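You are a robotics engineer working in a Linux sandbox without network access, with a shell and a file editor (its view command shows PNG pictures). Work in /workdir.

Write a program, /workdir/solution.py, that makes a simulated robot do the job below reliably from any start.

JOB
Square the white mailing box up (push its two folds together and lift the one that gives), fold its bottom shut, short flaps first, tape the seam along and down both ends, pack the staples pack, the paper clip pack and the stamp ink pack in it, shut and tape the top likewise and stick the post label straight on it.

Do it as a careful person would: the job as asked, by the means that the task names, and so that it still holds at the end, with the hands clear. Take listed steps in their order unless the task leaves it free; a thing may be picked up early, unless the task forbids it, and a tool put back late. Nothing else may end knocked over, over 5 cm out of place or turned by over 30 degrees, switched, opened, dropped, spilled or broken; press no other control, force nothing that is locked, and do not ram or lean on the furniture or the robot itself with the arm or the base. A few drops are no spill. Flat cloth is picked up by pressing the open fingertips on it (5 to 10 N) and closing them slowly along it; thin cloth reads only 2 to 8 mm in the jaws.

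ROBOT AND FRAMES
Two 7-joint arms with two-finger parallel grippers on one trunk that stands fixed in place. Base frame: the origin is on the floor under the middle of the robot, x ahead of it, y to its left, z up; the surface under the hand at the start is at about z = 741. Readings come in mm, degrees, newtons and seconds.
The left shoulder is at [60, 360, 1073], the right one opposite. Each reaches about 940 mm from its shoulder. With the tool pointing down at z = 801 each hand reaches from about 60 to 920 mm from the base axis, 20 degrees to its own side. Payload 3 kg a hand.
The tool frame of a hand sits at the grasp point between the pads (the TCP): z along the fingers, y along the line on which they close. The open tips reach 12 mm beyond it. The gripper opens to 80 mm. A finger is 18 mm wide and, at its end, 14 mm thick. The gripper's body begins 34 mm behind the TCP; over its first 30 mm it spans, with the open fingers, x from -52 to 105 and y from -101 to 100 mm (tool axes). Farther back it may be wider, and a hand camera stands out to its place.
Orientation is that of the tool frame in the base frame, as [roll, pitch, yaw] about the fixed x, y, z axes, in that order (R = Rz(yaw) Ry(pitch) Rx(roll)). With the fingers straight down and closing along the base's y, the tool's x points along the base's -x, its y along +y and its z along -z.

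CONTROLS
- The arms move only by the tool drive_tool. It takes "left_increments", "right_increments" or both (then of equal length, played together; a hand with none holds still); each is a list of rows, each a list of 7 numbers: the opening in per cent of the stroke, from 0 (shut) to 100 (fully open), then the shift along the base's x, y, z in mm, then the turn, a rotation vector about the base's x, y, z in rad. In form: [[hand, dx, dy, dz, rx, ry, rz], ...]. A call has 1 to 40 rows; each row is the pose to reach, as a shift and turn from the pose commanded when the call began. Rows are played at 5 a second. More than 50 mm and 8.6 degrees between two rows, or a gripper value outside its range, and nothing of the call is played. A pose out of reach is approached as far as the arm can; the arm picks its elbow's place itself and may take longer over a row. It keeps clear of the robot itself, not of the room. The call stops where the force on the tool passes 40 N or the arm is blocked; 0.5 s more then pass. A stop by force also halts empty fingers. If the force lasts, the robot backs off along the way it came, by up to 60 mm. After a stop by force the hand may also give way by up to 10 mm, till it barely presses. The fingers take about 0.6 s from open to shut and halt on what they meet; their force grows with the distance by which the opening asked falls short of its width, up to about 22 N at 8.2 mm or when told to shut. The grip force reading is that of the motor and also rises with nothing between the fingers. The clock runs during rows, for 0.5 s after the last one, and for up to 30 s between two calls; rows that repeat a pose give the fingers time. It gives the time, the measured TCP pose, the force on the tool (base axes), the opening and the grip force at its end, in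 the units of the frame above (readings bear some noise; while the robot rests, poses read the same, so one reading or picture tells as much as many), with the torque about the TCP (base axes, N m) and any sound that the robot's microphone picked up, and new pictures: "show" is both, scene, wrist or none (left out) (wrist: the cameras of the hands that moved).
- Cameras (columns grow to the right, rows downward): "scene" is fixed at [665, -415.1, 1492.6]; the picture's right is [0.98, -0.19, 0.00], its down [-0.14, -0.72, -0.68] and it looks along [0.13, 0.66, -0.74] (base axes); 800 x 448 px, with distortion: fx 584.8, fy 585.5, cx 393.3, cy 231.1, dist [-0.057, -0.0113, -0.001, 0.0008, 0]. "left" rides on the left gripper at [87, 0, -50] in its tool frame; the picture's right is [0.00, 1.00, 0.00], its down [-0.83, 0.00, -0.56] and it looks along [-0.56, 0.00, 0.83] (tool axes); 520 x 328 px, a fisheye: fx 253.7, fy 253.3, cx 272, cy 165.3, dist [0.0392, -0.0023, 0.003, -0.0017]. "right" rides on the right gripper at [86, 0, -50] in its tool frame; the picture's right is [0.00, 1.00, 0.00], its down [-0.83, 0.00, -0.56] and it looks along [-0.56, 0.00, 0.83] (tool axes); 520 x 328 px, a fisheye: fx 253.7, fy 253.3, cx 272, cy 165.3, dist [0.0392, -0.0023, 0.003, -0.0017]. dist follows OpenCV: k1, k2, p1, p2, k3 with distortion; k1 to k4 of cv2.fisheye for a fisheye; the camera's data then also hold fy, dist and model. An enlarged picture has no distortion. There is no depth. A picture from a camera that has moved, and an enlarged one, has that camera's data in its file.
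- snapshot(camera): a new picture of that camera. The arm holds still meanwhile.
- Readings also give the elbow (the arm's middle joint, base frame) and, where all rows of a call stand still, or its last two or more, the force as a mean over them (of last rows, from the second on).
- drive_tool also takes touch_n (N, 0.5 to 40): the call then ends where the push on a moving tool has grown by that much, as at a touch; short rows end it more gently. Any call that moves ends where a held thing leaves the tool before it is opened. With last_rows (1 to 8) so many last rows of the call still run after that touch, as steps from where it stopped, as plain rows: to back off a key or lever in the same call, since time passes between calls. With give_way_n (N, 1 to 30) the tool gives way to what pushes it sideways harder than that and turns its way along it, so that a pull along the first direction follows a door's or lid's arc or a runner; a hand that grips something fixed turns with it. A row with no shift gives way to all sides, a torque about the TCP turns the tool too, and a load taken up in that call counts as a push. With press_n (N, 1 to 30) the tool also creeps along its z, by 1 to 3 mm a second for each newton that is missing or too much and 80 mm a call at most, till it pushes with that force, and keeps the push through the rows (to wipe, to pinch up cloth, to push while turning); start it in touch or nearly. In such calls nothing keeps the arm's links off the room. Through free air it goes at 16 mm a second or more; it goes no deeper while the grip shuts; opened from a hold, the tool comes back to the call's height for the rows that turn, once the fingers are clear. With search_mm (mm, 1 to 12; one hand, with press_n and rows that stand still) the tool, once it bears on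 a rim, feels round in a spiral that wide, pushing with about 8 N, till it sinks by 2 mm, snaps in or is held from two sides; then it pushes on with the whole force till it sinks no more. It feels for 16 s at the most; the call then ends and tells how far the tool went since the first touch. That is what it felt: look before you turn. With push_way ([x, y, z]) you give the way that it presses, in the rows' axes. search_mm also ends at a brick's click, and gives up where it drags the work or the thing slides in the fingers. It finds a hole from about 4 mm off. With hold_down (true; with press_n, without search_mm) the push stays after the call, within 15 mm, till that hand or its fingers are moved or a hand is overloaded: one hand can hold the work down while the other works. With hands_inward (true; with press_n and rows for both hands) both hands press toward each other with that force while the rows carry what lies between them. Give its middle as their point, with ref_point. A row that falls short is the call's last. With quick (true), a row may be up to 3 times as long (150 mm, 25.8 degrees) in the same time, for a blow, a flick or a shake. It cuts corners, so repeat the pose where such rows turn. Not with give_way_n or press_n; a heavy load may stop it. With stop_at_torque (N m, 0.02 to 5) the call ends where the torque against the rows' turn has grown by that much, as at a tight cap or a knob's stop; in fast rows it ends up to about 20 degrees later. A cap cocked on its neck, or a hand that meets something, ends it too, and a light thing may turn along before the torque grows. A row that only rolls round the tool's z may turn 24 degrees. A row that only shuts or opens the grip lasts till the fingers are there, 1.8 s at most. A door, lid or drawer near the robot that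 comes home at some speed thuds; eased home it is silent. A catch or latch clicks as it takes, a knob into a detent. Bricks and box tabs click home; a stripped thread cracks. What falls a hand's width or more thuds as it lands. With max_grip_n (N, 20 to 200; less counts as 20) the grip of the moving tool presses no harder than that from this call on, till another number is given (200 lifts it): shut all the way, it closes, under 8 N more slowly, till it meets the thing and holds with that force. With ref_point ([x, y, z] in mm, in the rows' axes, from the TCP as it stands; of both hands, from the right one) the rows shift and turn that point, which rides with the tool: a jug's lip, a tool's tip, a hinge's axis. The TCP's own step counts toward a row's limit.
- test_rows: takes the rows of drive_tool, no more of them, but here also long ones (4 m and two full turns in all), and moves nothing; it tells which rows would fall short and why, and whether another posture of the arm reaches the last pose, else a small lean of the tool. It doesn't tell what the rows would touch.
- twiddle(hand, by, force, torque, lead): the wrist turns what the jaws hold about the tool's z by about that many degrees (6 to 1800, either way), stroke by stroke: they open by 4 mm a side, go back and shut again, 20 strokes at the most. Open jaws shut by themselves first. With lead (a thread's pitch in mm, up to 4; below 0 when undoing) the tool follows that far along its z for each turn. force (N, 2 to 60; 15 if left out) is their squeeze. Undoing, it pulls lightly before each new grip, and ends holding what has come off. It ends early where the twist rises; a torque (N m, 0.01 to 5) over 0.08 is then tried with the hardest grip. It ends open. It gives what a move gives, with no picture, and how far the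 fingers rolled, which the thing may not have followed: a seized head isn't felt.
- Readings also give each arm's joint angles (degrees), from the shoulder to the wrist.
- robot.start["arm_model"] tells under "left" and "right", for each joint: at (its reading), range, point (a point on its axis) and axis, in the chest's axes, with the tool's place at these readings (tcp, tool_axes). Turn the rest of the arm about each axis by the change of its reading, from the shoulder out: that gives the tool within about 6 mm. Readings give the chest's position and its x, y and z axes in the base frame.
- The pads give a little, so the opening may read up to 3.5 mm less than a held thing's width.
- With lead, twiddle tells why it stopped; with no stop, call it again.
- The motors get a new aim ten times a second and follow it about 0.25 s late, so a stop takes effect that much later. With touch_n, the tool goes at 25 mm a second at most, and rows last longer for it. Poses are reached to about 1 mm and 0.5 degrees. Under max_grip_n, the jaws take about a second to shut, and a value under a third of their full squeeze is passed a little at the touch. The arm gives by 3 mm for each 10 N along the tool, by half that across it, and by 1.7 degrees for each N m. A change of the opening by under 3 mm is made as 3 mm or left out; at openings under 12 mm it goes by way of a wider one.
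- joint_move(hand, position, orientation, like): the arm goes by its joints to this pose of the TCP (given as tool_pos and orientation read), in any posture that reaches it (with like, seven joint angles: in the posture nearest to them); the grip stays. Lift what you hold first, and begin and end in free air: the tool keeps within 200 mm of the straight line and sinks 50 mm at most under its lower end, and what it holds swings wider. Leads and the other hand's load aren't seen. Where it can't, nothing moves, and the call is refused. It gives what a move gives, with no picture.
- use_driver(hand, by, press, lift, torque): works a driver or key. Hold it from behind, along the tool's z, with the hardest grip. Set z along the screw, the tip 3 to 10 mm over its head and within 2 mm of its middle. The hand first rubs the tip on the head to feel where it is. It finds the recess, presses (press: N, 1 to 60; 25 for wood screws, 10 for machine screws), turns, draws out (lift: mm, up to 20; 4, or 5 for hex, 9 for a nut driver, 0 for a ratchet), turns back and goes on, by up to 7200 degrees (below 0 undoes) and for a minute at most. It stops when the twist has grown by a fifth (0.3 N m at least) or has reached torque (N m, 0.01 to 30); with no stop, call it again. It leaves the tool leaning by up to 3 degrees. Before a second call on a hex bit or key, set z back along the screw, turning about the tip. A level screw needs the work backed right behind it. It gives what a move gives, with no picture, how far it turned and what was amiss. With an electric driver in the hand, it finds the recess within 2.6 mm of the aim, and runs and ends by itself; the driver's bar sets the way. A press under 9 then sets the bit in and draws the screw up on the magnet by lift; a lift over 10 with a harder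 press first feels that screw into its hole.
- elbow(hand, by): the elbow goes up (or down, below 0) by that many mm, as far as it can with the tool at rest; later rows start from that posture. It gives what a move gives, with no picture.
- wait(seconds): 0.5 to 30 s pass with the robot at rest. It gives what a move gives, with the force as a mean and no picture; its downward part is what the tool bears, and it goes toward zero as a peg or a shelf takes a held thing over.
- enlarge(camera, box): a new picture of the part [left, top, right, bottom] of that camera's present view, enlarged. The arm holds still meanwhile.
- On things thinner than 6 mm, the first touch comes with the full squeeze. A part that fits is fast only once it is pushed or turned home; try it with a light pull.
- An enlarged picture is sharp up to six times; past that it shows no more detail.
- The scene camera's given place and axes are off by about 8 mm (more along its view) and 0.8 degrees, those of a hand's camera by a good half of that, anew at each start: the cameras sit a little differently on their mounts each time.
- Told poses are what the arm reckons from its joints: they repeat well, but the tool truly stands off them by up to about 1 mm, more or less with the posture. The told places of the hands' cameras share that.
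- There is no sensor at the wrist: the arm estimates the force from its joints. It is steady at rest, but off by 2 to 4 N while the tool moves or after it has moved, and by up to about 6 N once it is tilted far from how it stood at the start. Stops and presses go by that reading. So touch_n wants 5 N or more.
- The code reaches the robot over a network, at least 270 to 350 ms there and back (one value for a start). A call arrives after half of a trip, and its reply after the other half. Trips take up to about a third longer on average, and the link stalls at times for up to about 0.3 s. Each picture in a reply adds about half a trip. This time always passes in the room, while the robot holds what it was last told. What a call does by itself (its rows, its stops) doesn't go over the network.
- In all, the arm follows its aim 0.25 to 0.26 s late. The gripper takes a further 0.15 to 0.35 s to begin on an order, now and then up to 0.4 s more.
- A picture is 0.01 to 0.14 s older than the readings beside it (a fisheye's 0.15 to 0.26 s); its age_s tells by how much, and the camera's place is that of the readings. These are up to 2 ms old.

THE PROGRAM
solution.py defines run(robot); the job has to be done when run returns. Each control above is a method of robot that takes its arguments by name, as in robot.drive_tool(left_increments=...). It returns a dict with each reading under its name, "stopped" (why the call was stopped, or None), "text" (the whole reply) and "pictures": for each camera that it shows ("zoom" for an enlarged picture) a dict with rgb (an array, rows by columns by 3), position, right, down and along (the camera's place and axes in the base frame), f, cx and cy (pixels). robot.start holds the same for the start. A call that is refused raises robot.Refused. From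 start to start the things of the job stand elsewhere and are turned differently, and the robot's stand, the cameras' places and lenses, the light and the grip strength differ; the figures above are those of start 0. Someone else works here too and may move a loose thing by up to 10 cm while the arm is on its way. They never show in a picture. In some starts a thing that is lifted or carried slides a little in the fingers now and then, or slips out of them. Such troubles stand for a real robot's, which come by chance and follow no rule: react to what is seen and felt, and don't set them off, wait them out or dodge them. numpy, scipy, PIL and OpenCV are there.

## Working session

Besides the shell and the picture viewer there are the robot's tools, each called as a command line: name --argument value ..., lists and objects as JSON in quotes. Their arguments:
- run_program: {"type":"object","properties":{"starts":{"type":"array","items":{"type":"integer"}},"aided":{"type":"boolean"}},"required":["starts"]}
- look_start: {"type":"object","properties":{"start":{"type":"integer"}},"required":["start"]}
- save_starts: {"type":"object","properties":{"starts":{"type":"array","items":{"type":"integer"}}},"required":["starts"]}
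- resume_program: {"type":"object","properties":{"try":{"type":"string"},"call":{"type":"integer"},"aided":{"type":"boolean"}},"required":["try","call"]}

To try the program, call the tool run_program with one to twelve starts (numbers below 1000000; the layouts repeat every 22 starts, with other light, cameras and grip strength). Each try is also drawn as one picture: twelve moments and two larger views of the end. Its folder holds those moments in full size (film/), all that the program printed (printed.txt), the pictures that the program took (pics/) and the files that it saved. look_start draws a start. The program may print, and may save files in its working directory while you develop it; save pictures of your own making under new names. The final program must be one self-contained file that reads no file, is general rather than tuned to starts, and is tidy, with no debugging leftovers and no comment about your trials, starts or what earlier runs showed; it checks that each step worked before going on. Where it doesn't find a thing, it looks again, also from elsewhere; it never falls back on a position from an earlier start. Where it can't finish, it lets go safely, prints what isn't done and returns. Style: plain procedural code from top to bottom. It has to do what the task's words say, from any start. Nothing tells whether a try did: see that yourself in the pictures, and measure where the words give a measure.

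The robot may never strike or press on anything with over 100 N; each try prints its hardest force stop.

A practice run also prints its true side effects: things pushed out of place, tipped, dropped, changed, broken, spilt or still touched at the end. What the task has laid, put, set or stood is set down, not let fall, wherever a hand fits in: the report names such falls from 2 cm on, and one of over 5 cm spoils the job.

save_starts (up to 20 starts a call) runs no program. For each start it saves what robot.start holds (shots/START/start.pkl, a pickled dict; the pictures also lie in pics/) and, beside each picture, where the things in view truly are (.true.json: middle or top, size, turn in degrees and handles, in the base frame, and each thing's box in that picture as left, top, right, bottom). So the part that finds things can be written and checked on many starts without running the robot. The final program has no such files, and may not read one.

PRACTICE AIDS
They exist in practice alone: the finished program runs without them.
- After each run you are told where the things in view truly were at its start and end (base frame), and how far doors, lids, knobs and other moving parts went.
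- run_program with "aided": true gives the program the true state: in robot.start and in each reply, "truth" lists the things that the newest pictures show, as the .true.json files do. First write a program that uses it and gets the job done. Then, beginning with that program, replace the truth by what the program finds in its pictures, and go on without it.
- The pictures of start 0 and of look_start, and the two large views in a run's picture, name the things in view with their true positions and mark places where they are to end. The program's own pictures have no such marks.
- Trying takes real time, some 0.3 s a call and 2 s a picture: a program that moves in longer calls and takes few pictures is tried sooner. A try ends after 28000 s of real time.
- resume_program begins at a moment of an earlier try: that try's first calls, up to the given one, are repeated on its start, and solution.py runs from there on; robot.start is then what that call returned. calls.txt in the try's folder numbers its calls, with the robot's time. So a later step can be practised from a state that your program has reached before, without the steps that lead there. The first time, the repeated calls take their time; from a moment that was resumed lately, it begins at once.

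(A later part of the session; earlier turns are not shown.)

View /workdir/v/136.png

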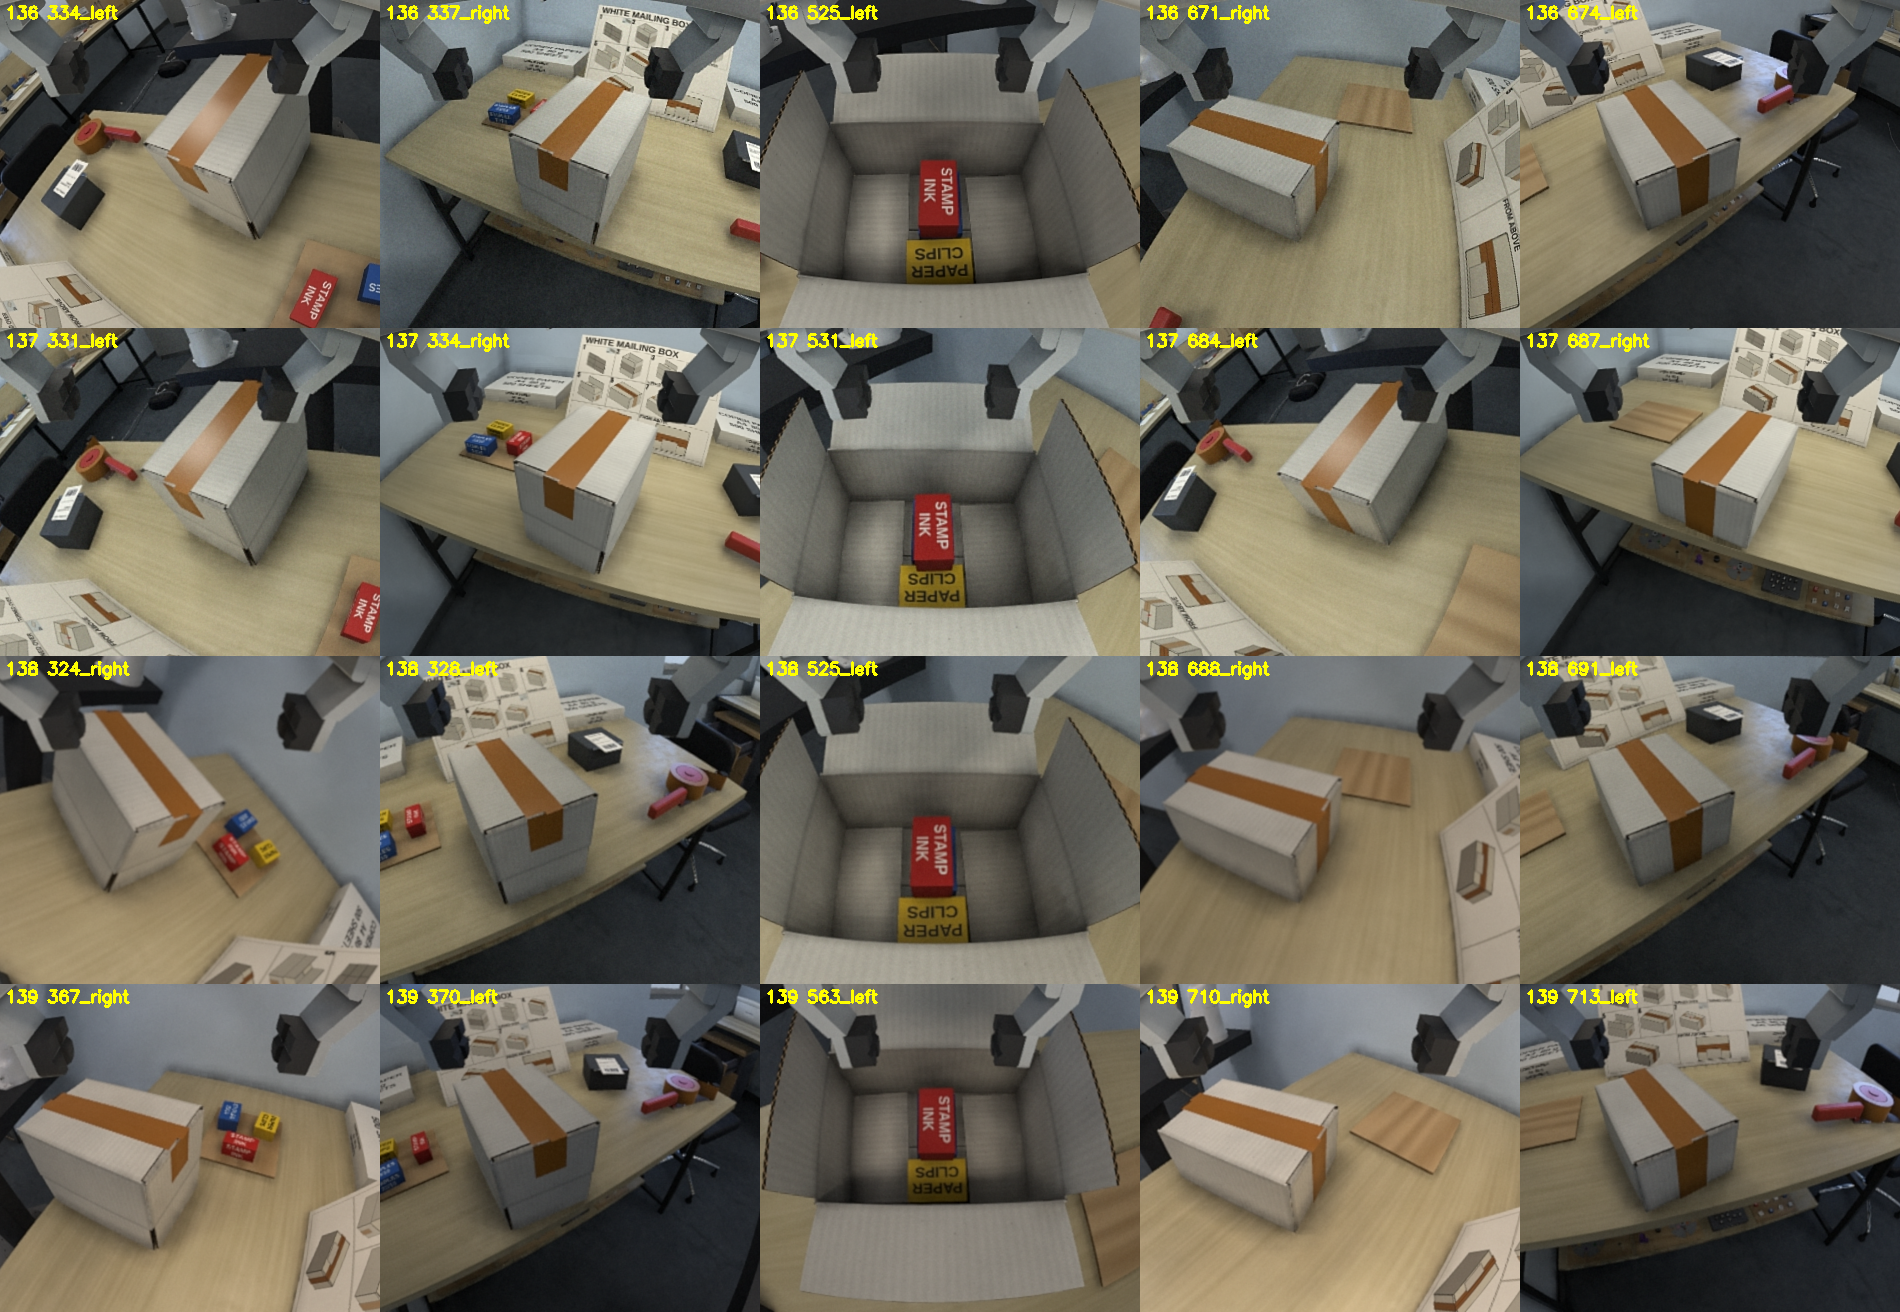

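View /workdir/v/140.png

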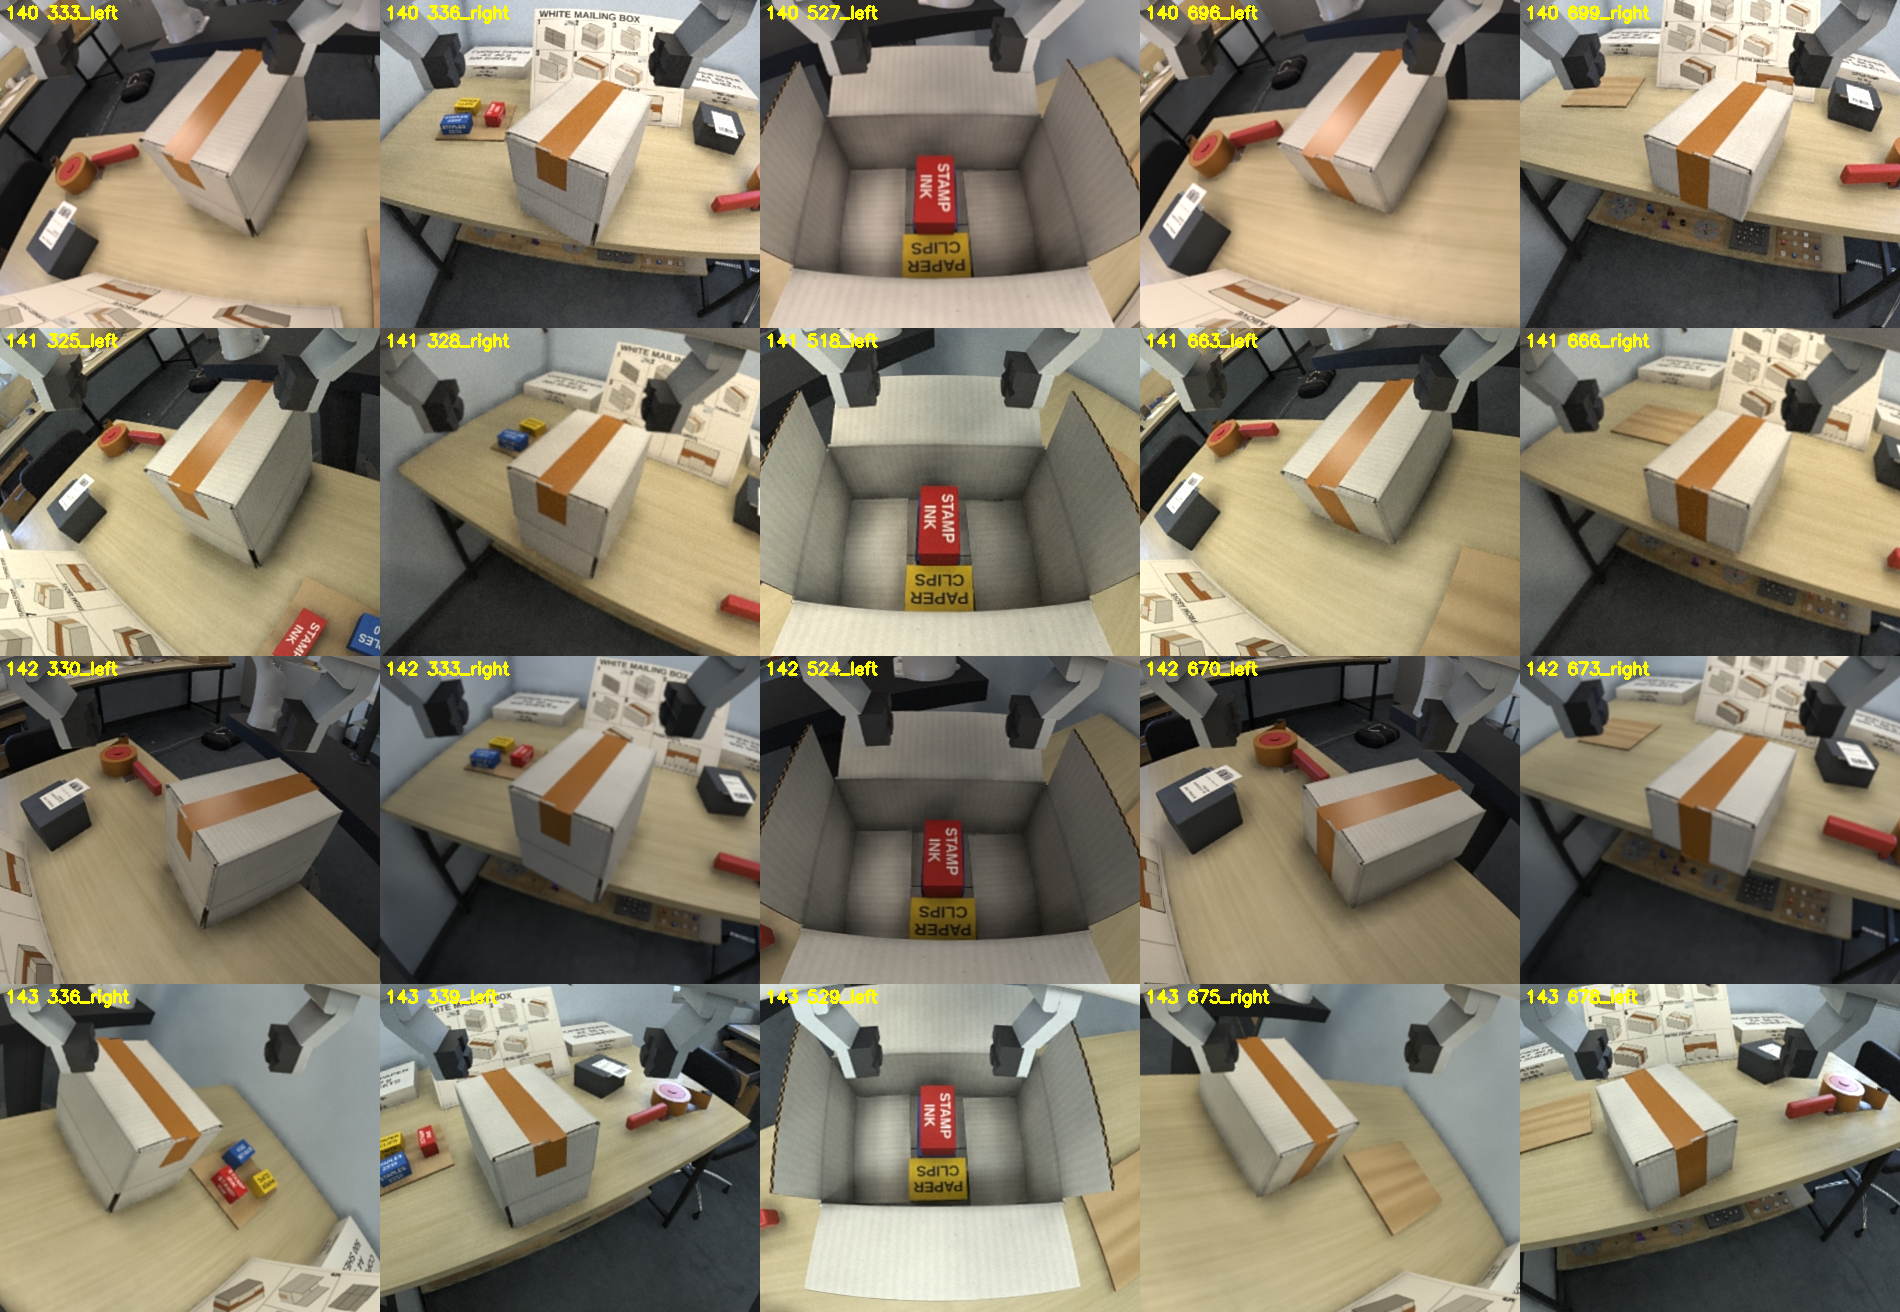

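View /workdir/v/144.png

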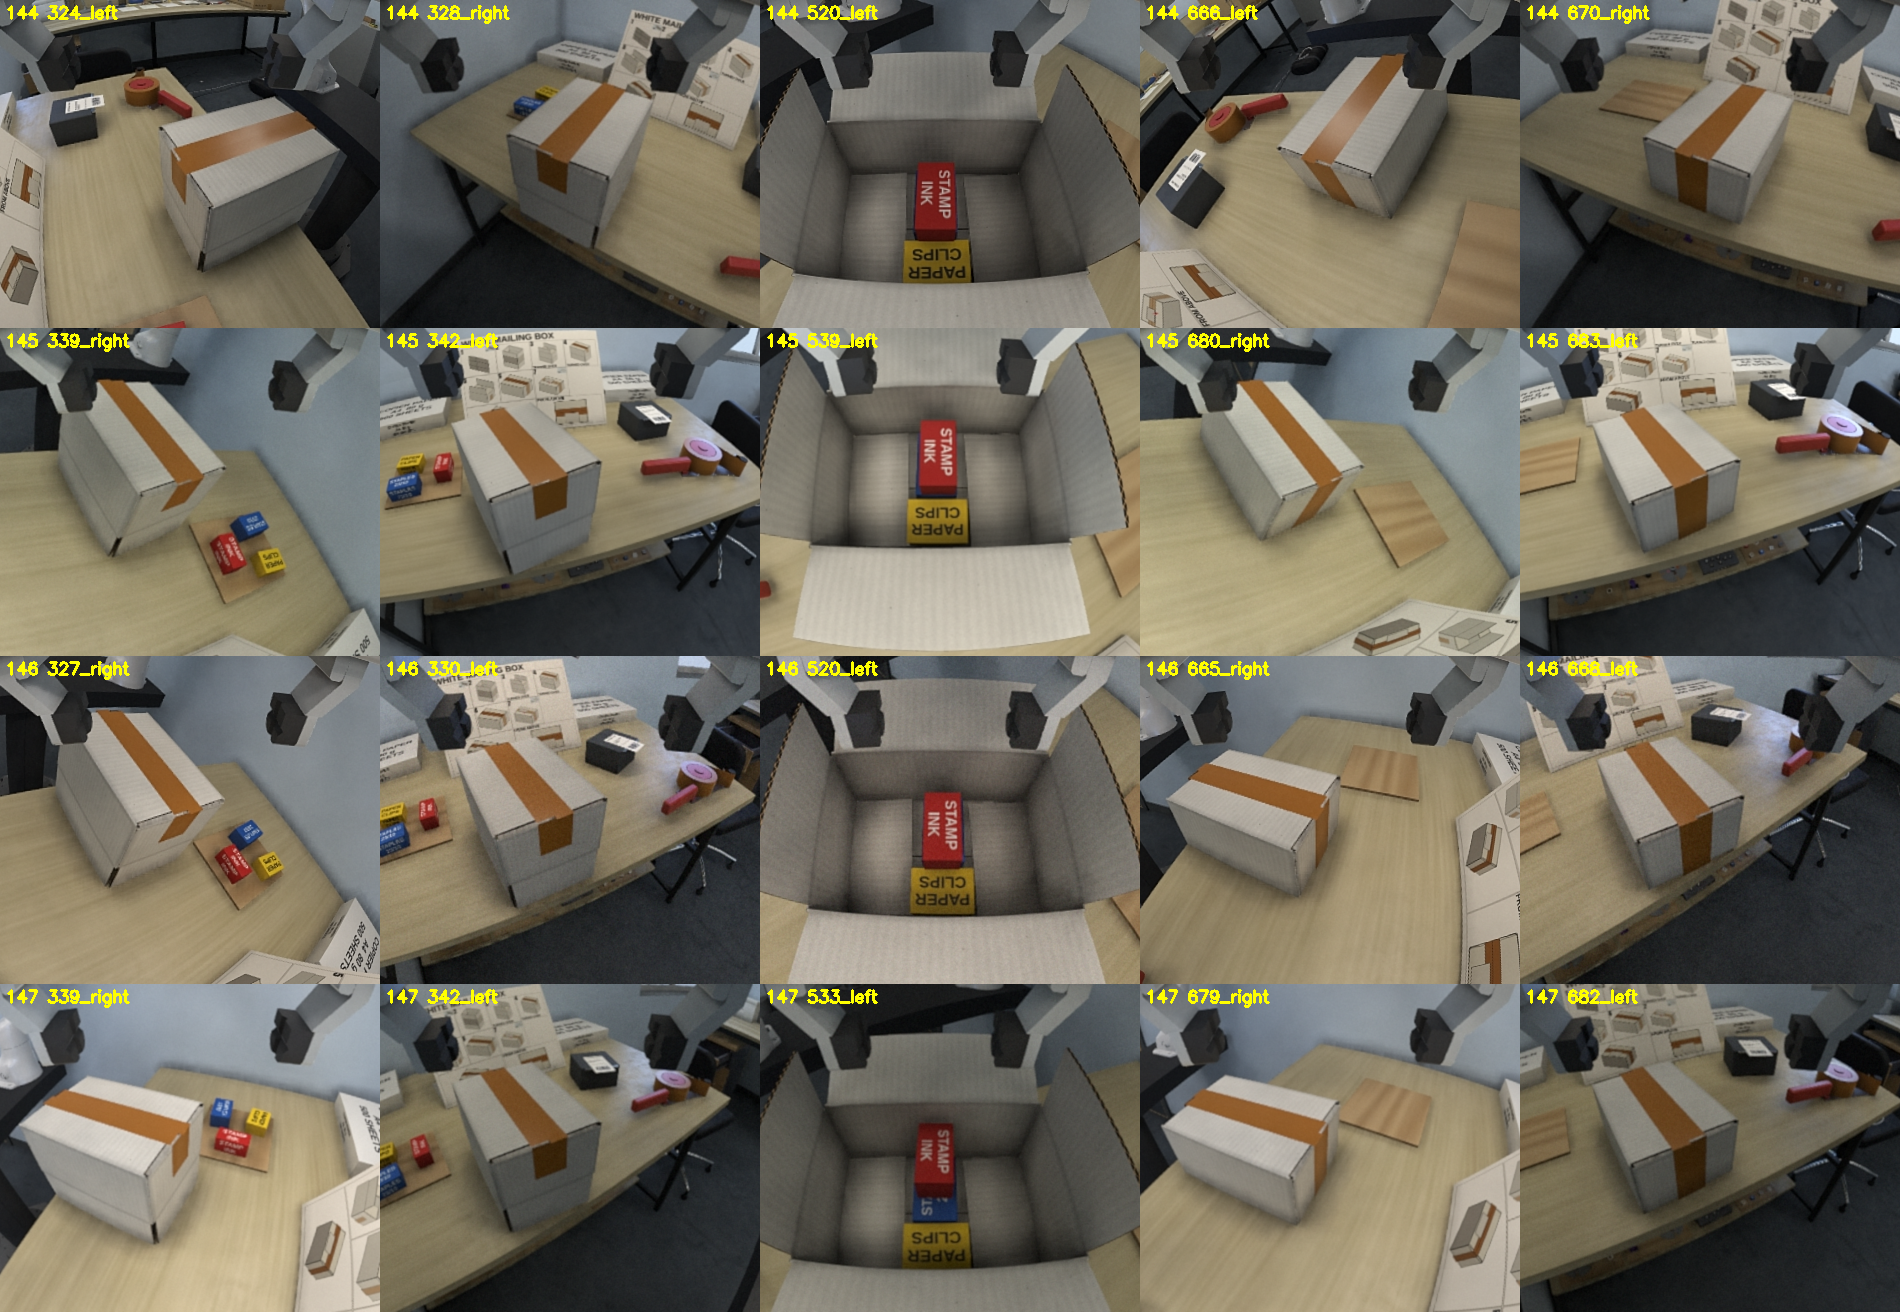

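```bash
cd /workdir && cat > lab.py <<'E'
import sys,glob,cv2,os,numpy as np
run=sys.argv[1]
ims=[]
for d in sorted(glob.glob('runs/%s_start*'%run)):
    f=sorted(glob.glob(d+'/pics/*left.png'))[-1]
    im=cv2.imread(f)[::-1,::-1][:,40:480].copy(); cv2.putText(im,d[-3:],(5,18),0,.6,(0,255,255),2); ims.append(im)
    L=[l.split() for l in open(d+'/calls.txt')]
    t=[float(l[1]) for l in L]
    print(d[-3:],' '.join('%s%.1f'%(L[i][3][0],t[i]-t[i-1]) for i in range(len(L)-58,len(L)-26)))
while len(ims)%4: ims.append(ims[0]*0)
cv2.imwrite('v/a.png',np.vstack([np.hstack(ims[i:i+4]) for i in range(0,len(ims),4)]))
E
python3 lab.py 084; sed -n '/^def play/,/^def /p;/^def go(/,/^def /p;/^def grip(/,/^def /p;/^def touch(/,/^def /p;/^def ease(/,/^def /p;/^def peeling_way/,/^def /p' solution.py; grep -l "passed its limit" runs/0[78]*/log.txt | while read f; do echo $f; grep -B1 "passed its limit" $f | cut -c1-200 | head -4; done
```

```text
136 d1.0 j3.3 d1.1 s0.3 j2.2 j1.8 d1.0 s0.3 d3.9 d4.0 d1.0 d1.4 d1.7 d1.4 d1.6 d1.6 d3.9 s0.3 j2.3 j2.1 j1.7 d1.0 s0.3 s0.5 d7.7 d1.6 j2.3 j2.5 d1.1 d4.1 d2.5 d4.5
137 d1.8 s0.3 j2.4 j2.1 d1.1 s0.3 d3.8 d4.0 d1.0 d1.5 d1.6 d1.4 d1.6 d1.4 d3.8 s0.3 j2.3 j2.9 j1.8 d1.0 s0.3 s0.5 d7.7 d1.4 j2.6 j2.3 d1.0 d4.1 d1.4 d4.4 d1.9 d2.9
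138 j3.3 d1.0 s0.4 j2.3 j1.8 d1.0 s0.3 d3.9 d4.0 d1.0 d1.4 d1.7 d1.4 d1.6 d1.5 d3.8 s0.3 j2.3 j2.1 j2.4 d1.8 s0.3 s0.5 d7.6 d1.5 j2.3 j2.3 d1.1 d4.0 d1.2 d4.5 d1.2
139 d1.1 j2.7 j2.3 d1.2 s0.4 j2.6 j2.0 d1.1 s0.3 d4.0 d4.1 d1.1 d1.6 d1.6 d1.6 d1.7 d1.4 d4.0 s0.5 j2.2 j1.6 j1.6 d1.2 s0.4 s0.6 d7.8 d1.6 j2.5 j2.4 d1.1 d4.1 d2.3
140 j2.9 j2.6 d1.1 j2.3 j3.0 d1.1 s0.3 j2.3 j2.5 d1.1 s0.3 d3.9 d4.1 d1.1 d1.4 d1.7 d1.5 d1.6 d1.5 d3.9 s0.3 j2.0 j2.3 j1.3 d1.0 s0.4 s0.5 d7.8 d1.5 j2.3 j2.3 d1.1
141 d1.1 j2.8 j2.0 d1.9 s0.4 j2.2 j1.8 d1.2 s0.4 d3.8 d4.1 d1.1 d1.4 d1.7 d1.5 d1.7 d1.3 d3.9 s0.4 j2.2 j2.3 j1.8 d1.1 s0.4 s0.6 d7.7 d1.2 j2.6 j2.4 d1.0 d4.1 d1.3
142 j2.3 d1.1 j2.4 j2.3 d1.1 s0.4 j2.5 j1.9 d1.1 s0.4 d4.1 d4.1 d1.1 d1.5 d1.6 d1.5 d1.7 d1.5 d3.8 s0.4 j2.1 j2.7 j1.4 d1.1 s0.4 s0.5 d7.8 d1.6 j2.5 j2.4 d1.1 d4.1
143 j3.4 d1.0 j4.5 d1.0 s0.4 j2.3 j2.0 d1.0 s0.5 d3.8 d4.2 d1.1 d1.4 d1.6 d1.5 d1.6 d1.4 d3.9 s0.4 j2.4 j2.1 j2.3 d1.1 s0.3 s0.5 d7.8 d1.4 j3.3 j2.3 d1.0 d4.1 d1.5
144 d1.0 j2.1 j1.9 d1.0 s0.3 j2.2 j1.8 d1.0 s0.4 d3.8 d4.0 d1.0 d1.4 d1.6 d1.4 d1.6 d1.3 d3.9 s0.3 j2.0 j2.2 j1.8 d1.0 s0.4 s0.4 d7.5 d1.5 j2.3 j2.3 d1.0 d4.0 d1.4
145 j4.6 d1.0 s0.4 j2.2 j1.8 d1.1 s0.3 d4.0 d4.0 d1.0 d1.4 d1.7 d1.2 d1.7 d1.8 d3.8 s0.4 j2.3 j2.4 j2.3 d1.8 s0.3 s0.5 d7.7 d1.4 j1.9 j2.3 j2.3 d1.0 d4.1 d1.2 d4.4
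146 d1.1 j3.3 d1.2 s0.3 j2.7 j2.1 d1.1 s0.3 d3.9 d4.0 d1.1 d1.7 d1.8 d1.5 d1.7 d1.5 d3.9 s0.4 j2.1 j2.1 j2.2 j2.4 d1.8 s0.4 s0.6 d7.7 d1.5 j2.4 j2.3 d1.1 d4.1 d1.4
147 d1.1 j3.5 d1.1 s0.3 j2.4 j1.9 d1.1 s0.4 d3.9 d4.1 d1.1 d1.4 d1.7 d1.5 d1.6 d1.5 d3.8 s0.4 j2.4 j1.7 j1.6 d1.1 s0.3 s0.6 d7.7 d1.8 j3.9 j2.4 d1.1 d4.0 d1.5 d4.5
def go(hand, *poses, **options):
    return move({hand: poses}, **options)


def part(ways, first, last=None):
def grip(hand, mm):
    if abs(S["grip"][hand] - mm) > 1:
        S["grip"][hand] = mm
        go(hand, S["aim"][hand])
    return width(hand)


def wait(seconds):
def ease(hand, *poses):
    """Go gently up to a loose thing, which may have been moved meanwhile."""
    go(hand, *poses, step=5, touch_n=12)
    check(not S["last"]["stopped"], "the %s hand met something on its way" % hand)


def touch_down(hand, depth):
def peeling_way():
    """The open jaws' lower finger goes under the label's free end and bends it up along its arc."""
    pinch = label_pinch(0, 0, 55, -14) @ frame(-40 * Y)
    under = shifted(pinch, -12 * Z)
    return [under @ frame((0, -16, -85)), under @ frame(-28 * Z), under] + [shifted(pinch, 33 * (X - rot(Y, a) @ X)) for a in (0, 16, 32)]


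def labelling_ways(top):
runs/072_start14/log.txt
300  hung 298.5 R [ 645.  -544.1 1032. ] F[-0.3 -0.6 -4.4] w22.0 stopped in row 19 (right hand): the force on the tool changed by as much as was asked; the commanded pose now lies on the row's line, a
302 !!   ! 302 drive_tool stopped in row 17 (right hand): the force on the tool passed its limit at 40 N (the readings are from after the stop); the commanded pose is now the measured on
--
    raise Trouble(complaint)
runs/073_start37/log.txt
104    check box rec 17 0.73 moved [1.5 0.9 0.1] err [0.3 0.5 0.3 0.1] [24.  0.  0. -0.  0.] [0. 0. 0. 0. 0.]
106 !!   ! 106 drive_tool stopped in row 34 (right hand): the force on the tool passed its limit at 40 N (the readings are from after the stop); the commanded pose is now the measured on
--
    raise Trouble(complaint)
runs/074_start44/log.txt
626    check label feeder rec 72 0.79 moved [ 1.4  0.7 -0. ] err [ 0.9 -0.8  0.2  0.3]
634 !!   ! 634 drive_tool stopped in row 1 (right hand): the force on the tool passed its limit at 40 N (the readings are from after the stop); the commanded pose is now the measured one
--
    raise Trouble(complaint)
runs/080_start101/log.txt
105    check box rec 18 0.69 moved [ 1.4 -0.  -0.1] err [0.3 1.1 0.8 0.2] [24.  0. -0. -0.  0.] [ 0.  0. -0.  0.  0.]
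107 !!   ! 107 drive_tool stopped in row 34 (right hand): the force on the tool passed its limit at 40 N (the readings are from after the stop); the commanded pose is now the measured on
--
    raise Trouble(complaint)
runs/082_start112/log.txt
460    check stamp ink pack rec 55 0.50 moved [ 1.3 -1.1  3.5] err [-0.6 -0.7 -0.6  0.8]
461 !!   ! 461 drive_tool stopped in row 6 (left hand): the force on the tool passed its limit at 40 N (the readings are from after the stop); the commanded pose is now the measured one
--
    raise Trouble(complaint)
runs/083_start135/log.txt
106    check box rec 18 0.72 moved [ 1.2 -0.9 -0. ] err [-0.2 -0.5  0.9 -0.4] [24.  0. -0. -0.  0.] [ 0.  0. -0.  0.  0.]
108 !!   ! 108 drive_tool stopped in row 34 (right hand): the force on the tool passed its limit at 40 N (the readings are from after the stop); the commanded pose is now the measured on
--
    raise Trouble(complaint)
```

View /workdir/v/a.png

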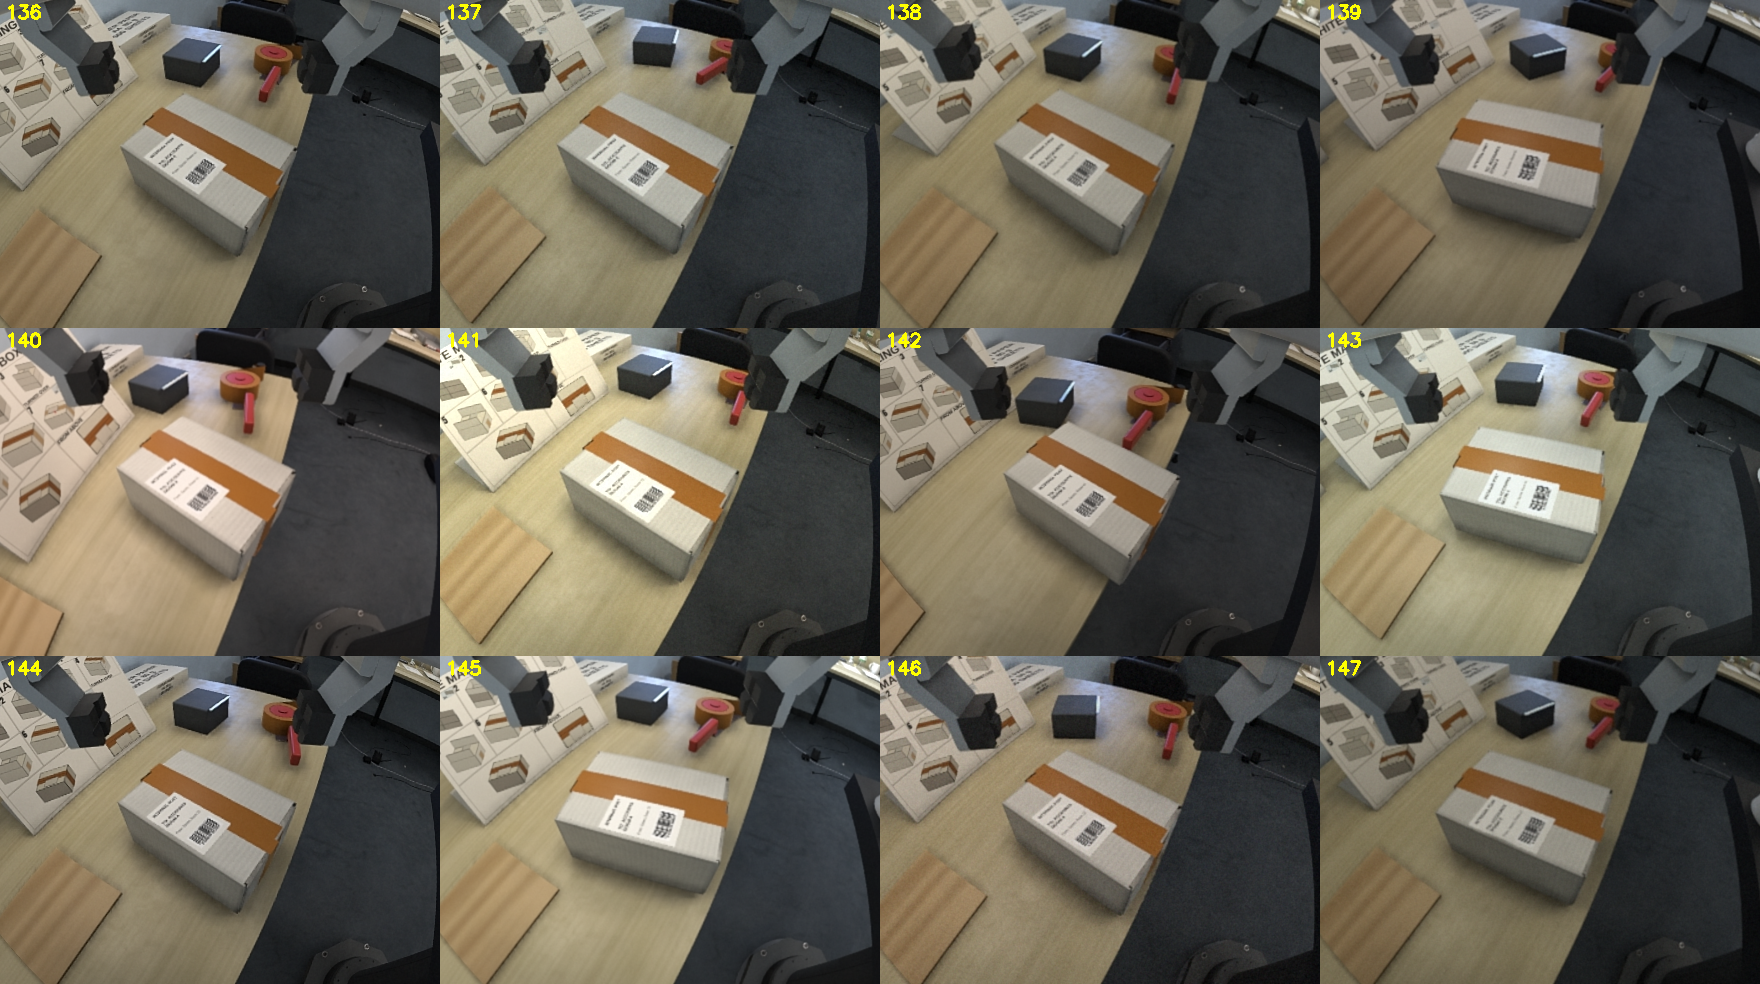

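```bash
cd /workdir && sed -n '/^def move(/,/^def go/p;/^def label_pinch/,/^def peeling/p;/^def square_box/,/^def stand/p;/^def squaring_ways/,/^def /p;/^def shearing/,/^def /p' solution.py; grep -n "^def .*way" solution.py; for s in 141 144 147; do python3 - <<E
L=[l.split() for l in open('runs/084_start$s/calls.txt')]
k=''.join(l[3][0] for l in L); i=k.rfind('s'+'d'*9+'s'); print($s, L[i+8])
E
done
```

```text
def move(ways, step=30.0, turn=6.0, **options):
    """Drive one or both hands through their lists of poses; gives the sounds heard meanwhile."""
    poses = dict(zip(ways, pieces([[S["aim"][hand]] + list(w) for hand, w in ways.items()], step, turn)))
    heard = ""
    for first in range(0, max(map(len, poses.values())), 40):
        rows = {}
        for hand in ways:
            A, part = S["aim"][hand], poses[hand][first:first + 40]
            rows[hand + "_increments"] = [np.r_[np.clip(S["grip"][hand] / 0.8, 0, 100), T[:3, 3] - A[:3, 3],
                                                rotvec(T[:3, :3] @ A[:3, :3].T)].tolist() for T in part]
        reply = S["robot"].drive_tool(**rows, **options)
        S["aim"].update({hand: poses[hand][first:first + 40][-1] for hand in ways})
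        heard += str(note(reply).get("heard", ""))
        if "out of reach" in reply["text"] or "would meet" in reply["text"]:
            S["aim"].update({hand: measured(hand) for hand in ways})
            raise Trouble("a hand fell short of its way")
        if reply["stopped"]:
            check("touch_n" in options, reply["stopped"])
            break
    return heard


def go(hand, *poses, **options):
def squaring_ways(start):
    """Raise the side wall from its angle to upright against the left hand, then lean it over to its stop."""
    def near(push, lean, up=1):
        return finger("left", (0, HALF_L - push + 18 * cos(lean), up), lean, TIP, (0, 1))

    lean = np.clip(0.8 * start - 34, 0, 27)
    stages = [(start, 15, -4, lean, -6), (start, 0, -3, lean, 1)] + [k for k in (
        (30, -3, 1, 0, 2), (40, -4, 2, 0, 2), (50, -4, 2, 6, 2), (60, -3, 1, 14, 2), (70, -2, -2, 22, 2), (78, -2, -5, 27, 2),
        (84, -1, -7, 27, -6), (90, 0, -7.5, 27, -14)) if k[0] > start + 2]
    over = ((100, 1, -7.5, 18), (110, 2, -6.5, 10), (120, 3, -5, 3), (130, 3, -3, 0), (138, 3, -3, 0),
            (130, 3, -1, 0), (120, 3, 0, 0), (110, 3, 1, 0), (100, 3, 3, 0), (95, 3, 45, 0))
    return {"left": [near(-6, lean, 70)] + [near(k[4], k[3]) for k in stages] + [near(-50, 27, 50), near(-190, 15, 210)],
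            "right": [corner(start, 15, 60)] + [corner(*k[:3]) for k in stages] + [corner(*k) for k in over]}


def rolling_ways(half, before, after, first, shift=np.eye(4), turn=90):
def label_pinch(x, z, slope, ahead=0):
    """The right jaws, one above the other, pointing along x and down; the point lies so far ahead of their tips."""
    T = tool(0 * Z, rot(Y, slope) @ X, -Y)
    return shifted(T, (x, 0, z) - at(T, (0, 0, 12 + ahead)))


def peeling_way():
def square_box():
    if S["form"]["shear"] > 80:
        return
    ways = approach("box", squaring_ways(S["form"]["shear"]), {"left": 50, "right": 40})
    move(part(ways, 1, 2), step=20)
    move({"left": ways["left"][2:-2], "right": ways["right"][2:-10]}, step=6)
    go("left", *ways["left"][-2:])
    go("right", *ways["right"][-10:-5], step=6)
    wait(3 if S["form"]["shear"] < 60 else 20)
    go("right", *ways["right"][-5:], step=6)
    expect(shear=90)
    check(S["form"]["shear"] > 80, "the box does not stay square")


def roll(half, before, after, first, base, goal, turn=90):
    """Tip the box away from the robot between both hands, carrying the clamp's foot to the goal."""
    approach("box", rolling_ways(half, before, after, first, inv(base(S["at"]["box"])) @ goal, turn), 60, base)
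    F = base(S["at"]["box"])
    ways = placed(F, rolling_ways(half, before, after, first, inv(F) @ goal, turn))
    move(part(ways, 1, 2), step=20)
    move(part(ways, 2, 3), step=5)
    move(part(ways, 3, -2), step=15)
    move(part(ways, -2, -1), step=5)
    move(part(ways, -1))


def bring_box_back():
    """If the box has got out of its place, slide or carry it there again."""
    home, stance, shear = S["homes"]["box"], S["form"]["stance"], S["form"]["shear"]
    turn = 90 * (abs(unit(home[:2, 3]) @ home[:2, 0]) < 0.8)
    if close(facing(home, turn), facing(S["at"]["box"], turn), 20, 5):
        return
    S["homes"]["box"] = S["at"]["box"]
    if holds("right", "tape gun"):
        put_gun_back()
    if shear < 5:
        slide_flat_box()
    elif shear > 80 and not S["held"]:
        height = {"lying": 95, "standing": 126, "on end": 114, "upright": 75}[stance]
        roll(113 if turn or stance == "lying" else 78.5, height, height, 0, lambda F: facing(F, turn), facing(home, turn), 0)
        expect(home)


def turn_box(goal, rim, sides):
    """Pinch the flap of one of those sides and drag the box round to the goal, which may be met either way round."""
    def way(start, hold, end):
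        drag = [between(start, end, t) @ hold[-1] for t in np.linspace(0.1, 1, 10)]
        return [start @ T for T in hold] + drag + [shifted(drag[-1], 55 * Z)]

    start = S["at"]["box"]
    holds = [hold for side in sides for hold in flap_holds(rim, side, S["form"]["upper"][side])]
    ends = [end for end in (goal, goal @ frame(R=rot(Z, 180))) if gap(start, end)[1] < 135]
    choices = [(hand, hold, end) for hand in HANDS for hold in holds for end in ends]
    rooms = []
    for hand, hold, end in choices:
        parked = block(frame(R=rot(Z, heading(start[:3, 3]))) @ frame((0, -SIDE[hand] * 400, start[2, 3])), (0, -170, 250), (500, 170, 900))
        room = postures(hand, way(start, hold, end), [np.eye(4)], solids("box", "wings") + [parked], 20)[1].max()
        rooms.append(min(room, 30) - gap(start, end)[1] / 10)
    hand, hold, end = choices[np.argmax(rooms)]
    park(HANDS[hand == "left"])
    approach("box", {hand: [inv(start) @ T for T in way(start, hold, end)]}, 50)
    poses = way(S["at"]["box"], hold, end)
    go(hand, *poses[:2], step=15)
    check(grip(hand, 0) > 0.8, "the jaws missed the flap")
    go(hand, *poses[2:-1], step=15, turn=5)
    grip(hand, 40)
    go(hand, poses[-1])
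    expect(end, long=0.75 * np.mean(S["form"]["upper"][::2]))
    check(close(end, S["at"]["box"], 25, 8), "the box did not turn to its place")


def taping_place(top):
    work = [("right", [T @ GUN_HOLD for leg in taping_way(top) for T in leg], 22), ("left", holding_way(top), 60)]
    if top > STANDING:
        work += both(long_flap_ways(STANDING, 0), 70) + both(rolling_ways(78.5, 126, 114, -45), 60)
        work += both(rolling_ways(78.5, 114, 75, -60), 60)
    else:
        work += both(long_flap_ways(UPRIGHT, -65), 70) + both(labelling_ways(top), 50)
    return best_place(work, (-20, -10, 0, 10), 135, S["at"]["box"])


def stand_box_up():
157:def pieces(ways, step, turn):
169:def move(ways, step=30.0, turn=6.0, **options):
195:def part(ways, first, last=None):
199:def placed(F, ways):
310:def hand_clearance(way, opening, places, blocks):
321:def postures(hand, way, places, blocks, count, local=(), soft=()):
341:def posture(hand, way, keep_off=()):
352:def reaches(hand, way):
399:def travel(hand, way, other_idle=False, keep_off=()):
428:def sliding_ways(aside, goal):
434:def opening_ways():
454:def squaring_ways(start):
469:def rolling_ways(half, before, after, first, shift=np.eye(4), turn=90):
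479:def short_flap_ways(rim, angle):
487:def long_flap_ways(rim, start):
499:def spreading_ways(rim, angle):
516:def holding_way(top):
523:def raising_way():
529:def swinging_way(F, camera, lean=0, roll=0, steepest=60):
544:def taping_way(top):
564:def stowing_way(name, more=0):
571:def tipping_way(half, height, turn):
584:def peeling_way():
591:def labelling_ways(top):
599:def smoothing_way(top):
1204:def approach(name, ways, openings, base=lambda F: F, keep_off=()):
1289:def best_place(ways, turns, radius, near, depths=(80, 100, 120, 140), more=(), free=None, local=()):
1316:def both(ways, opening, F=np.eye(4)):
1498:def room_for(hand, name, way, opening):
1541:def gun_way():
1734:def set_pack_down(way):
141 ['634', '1368.6', 's', 'drive_tool']
144 ['639', '1324.5', 's', 'drive_tool']
147 ['650', '1390.7', 's', 'drive_tool']
```

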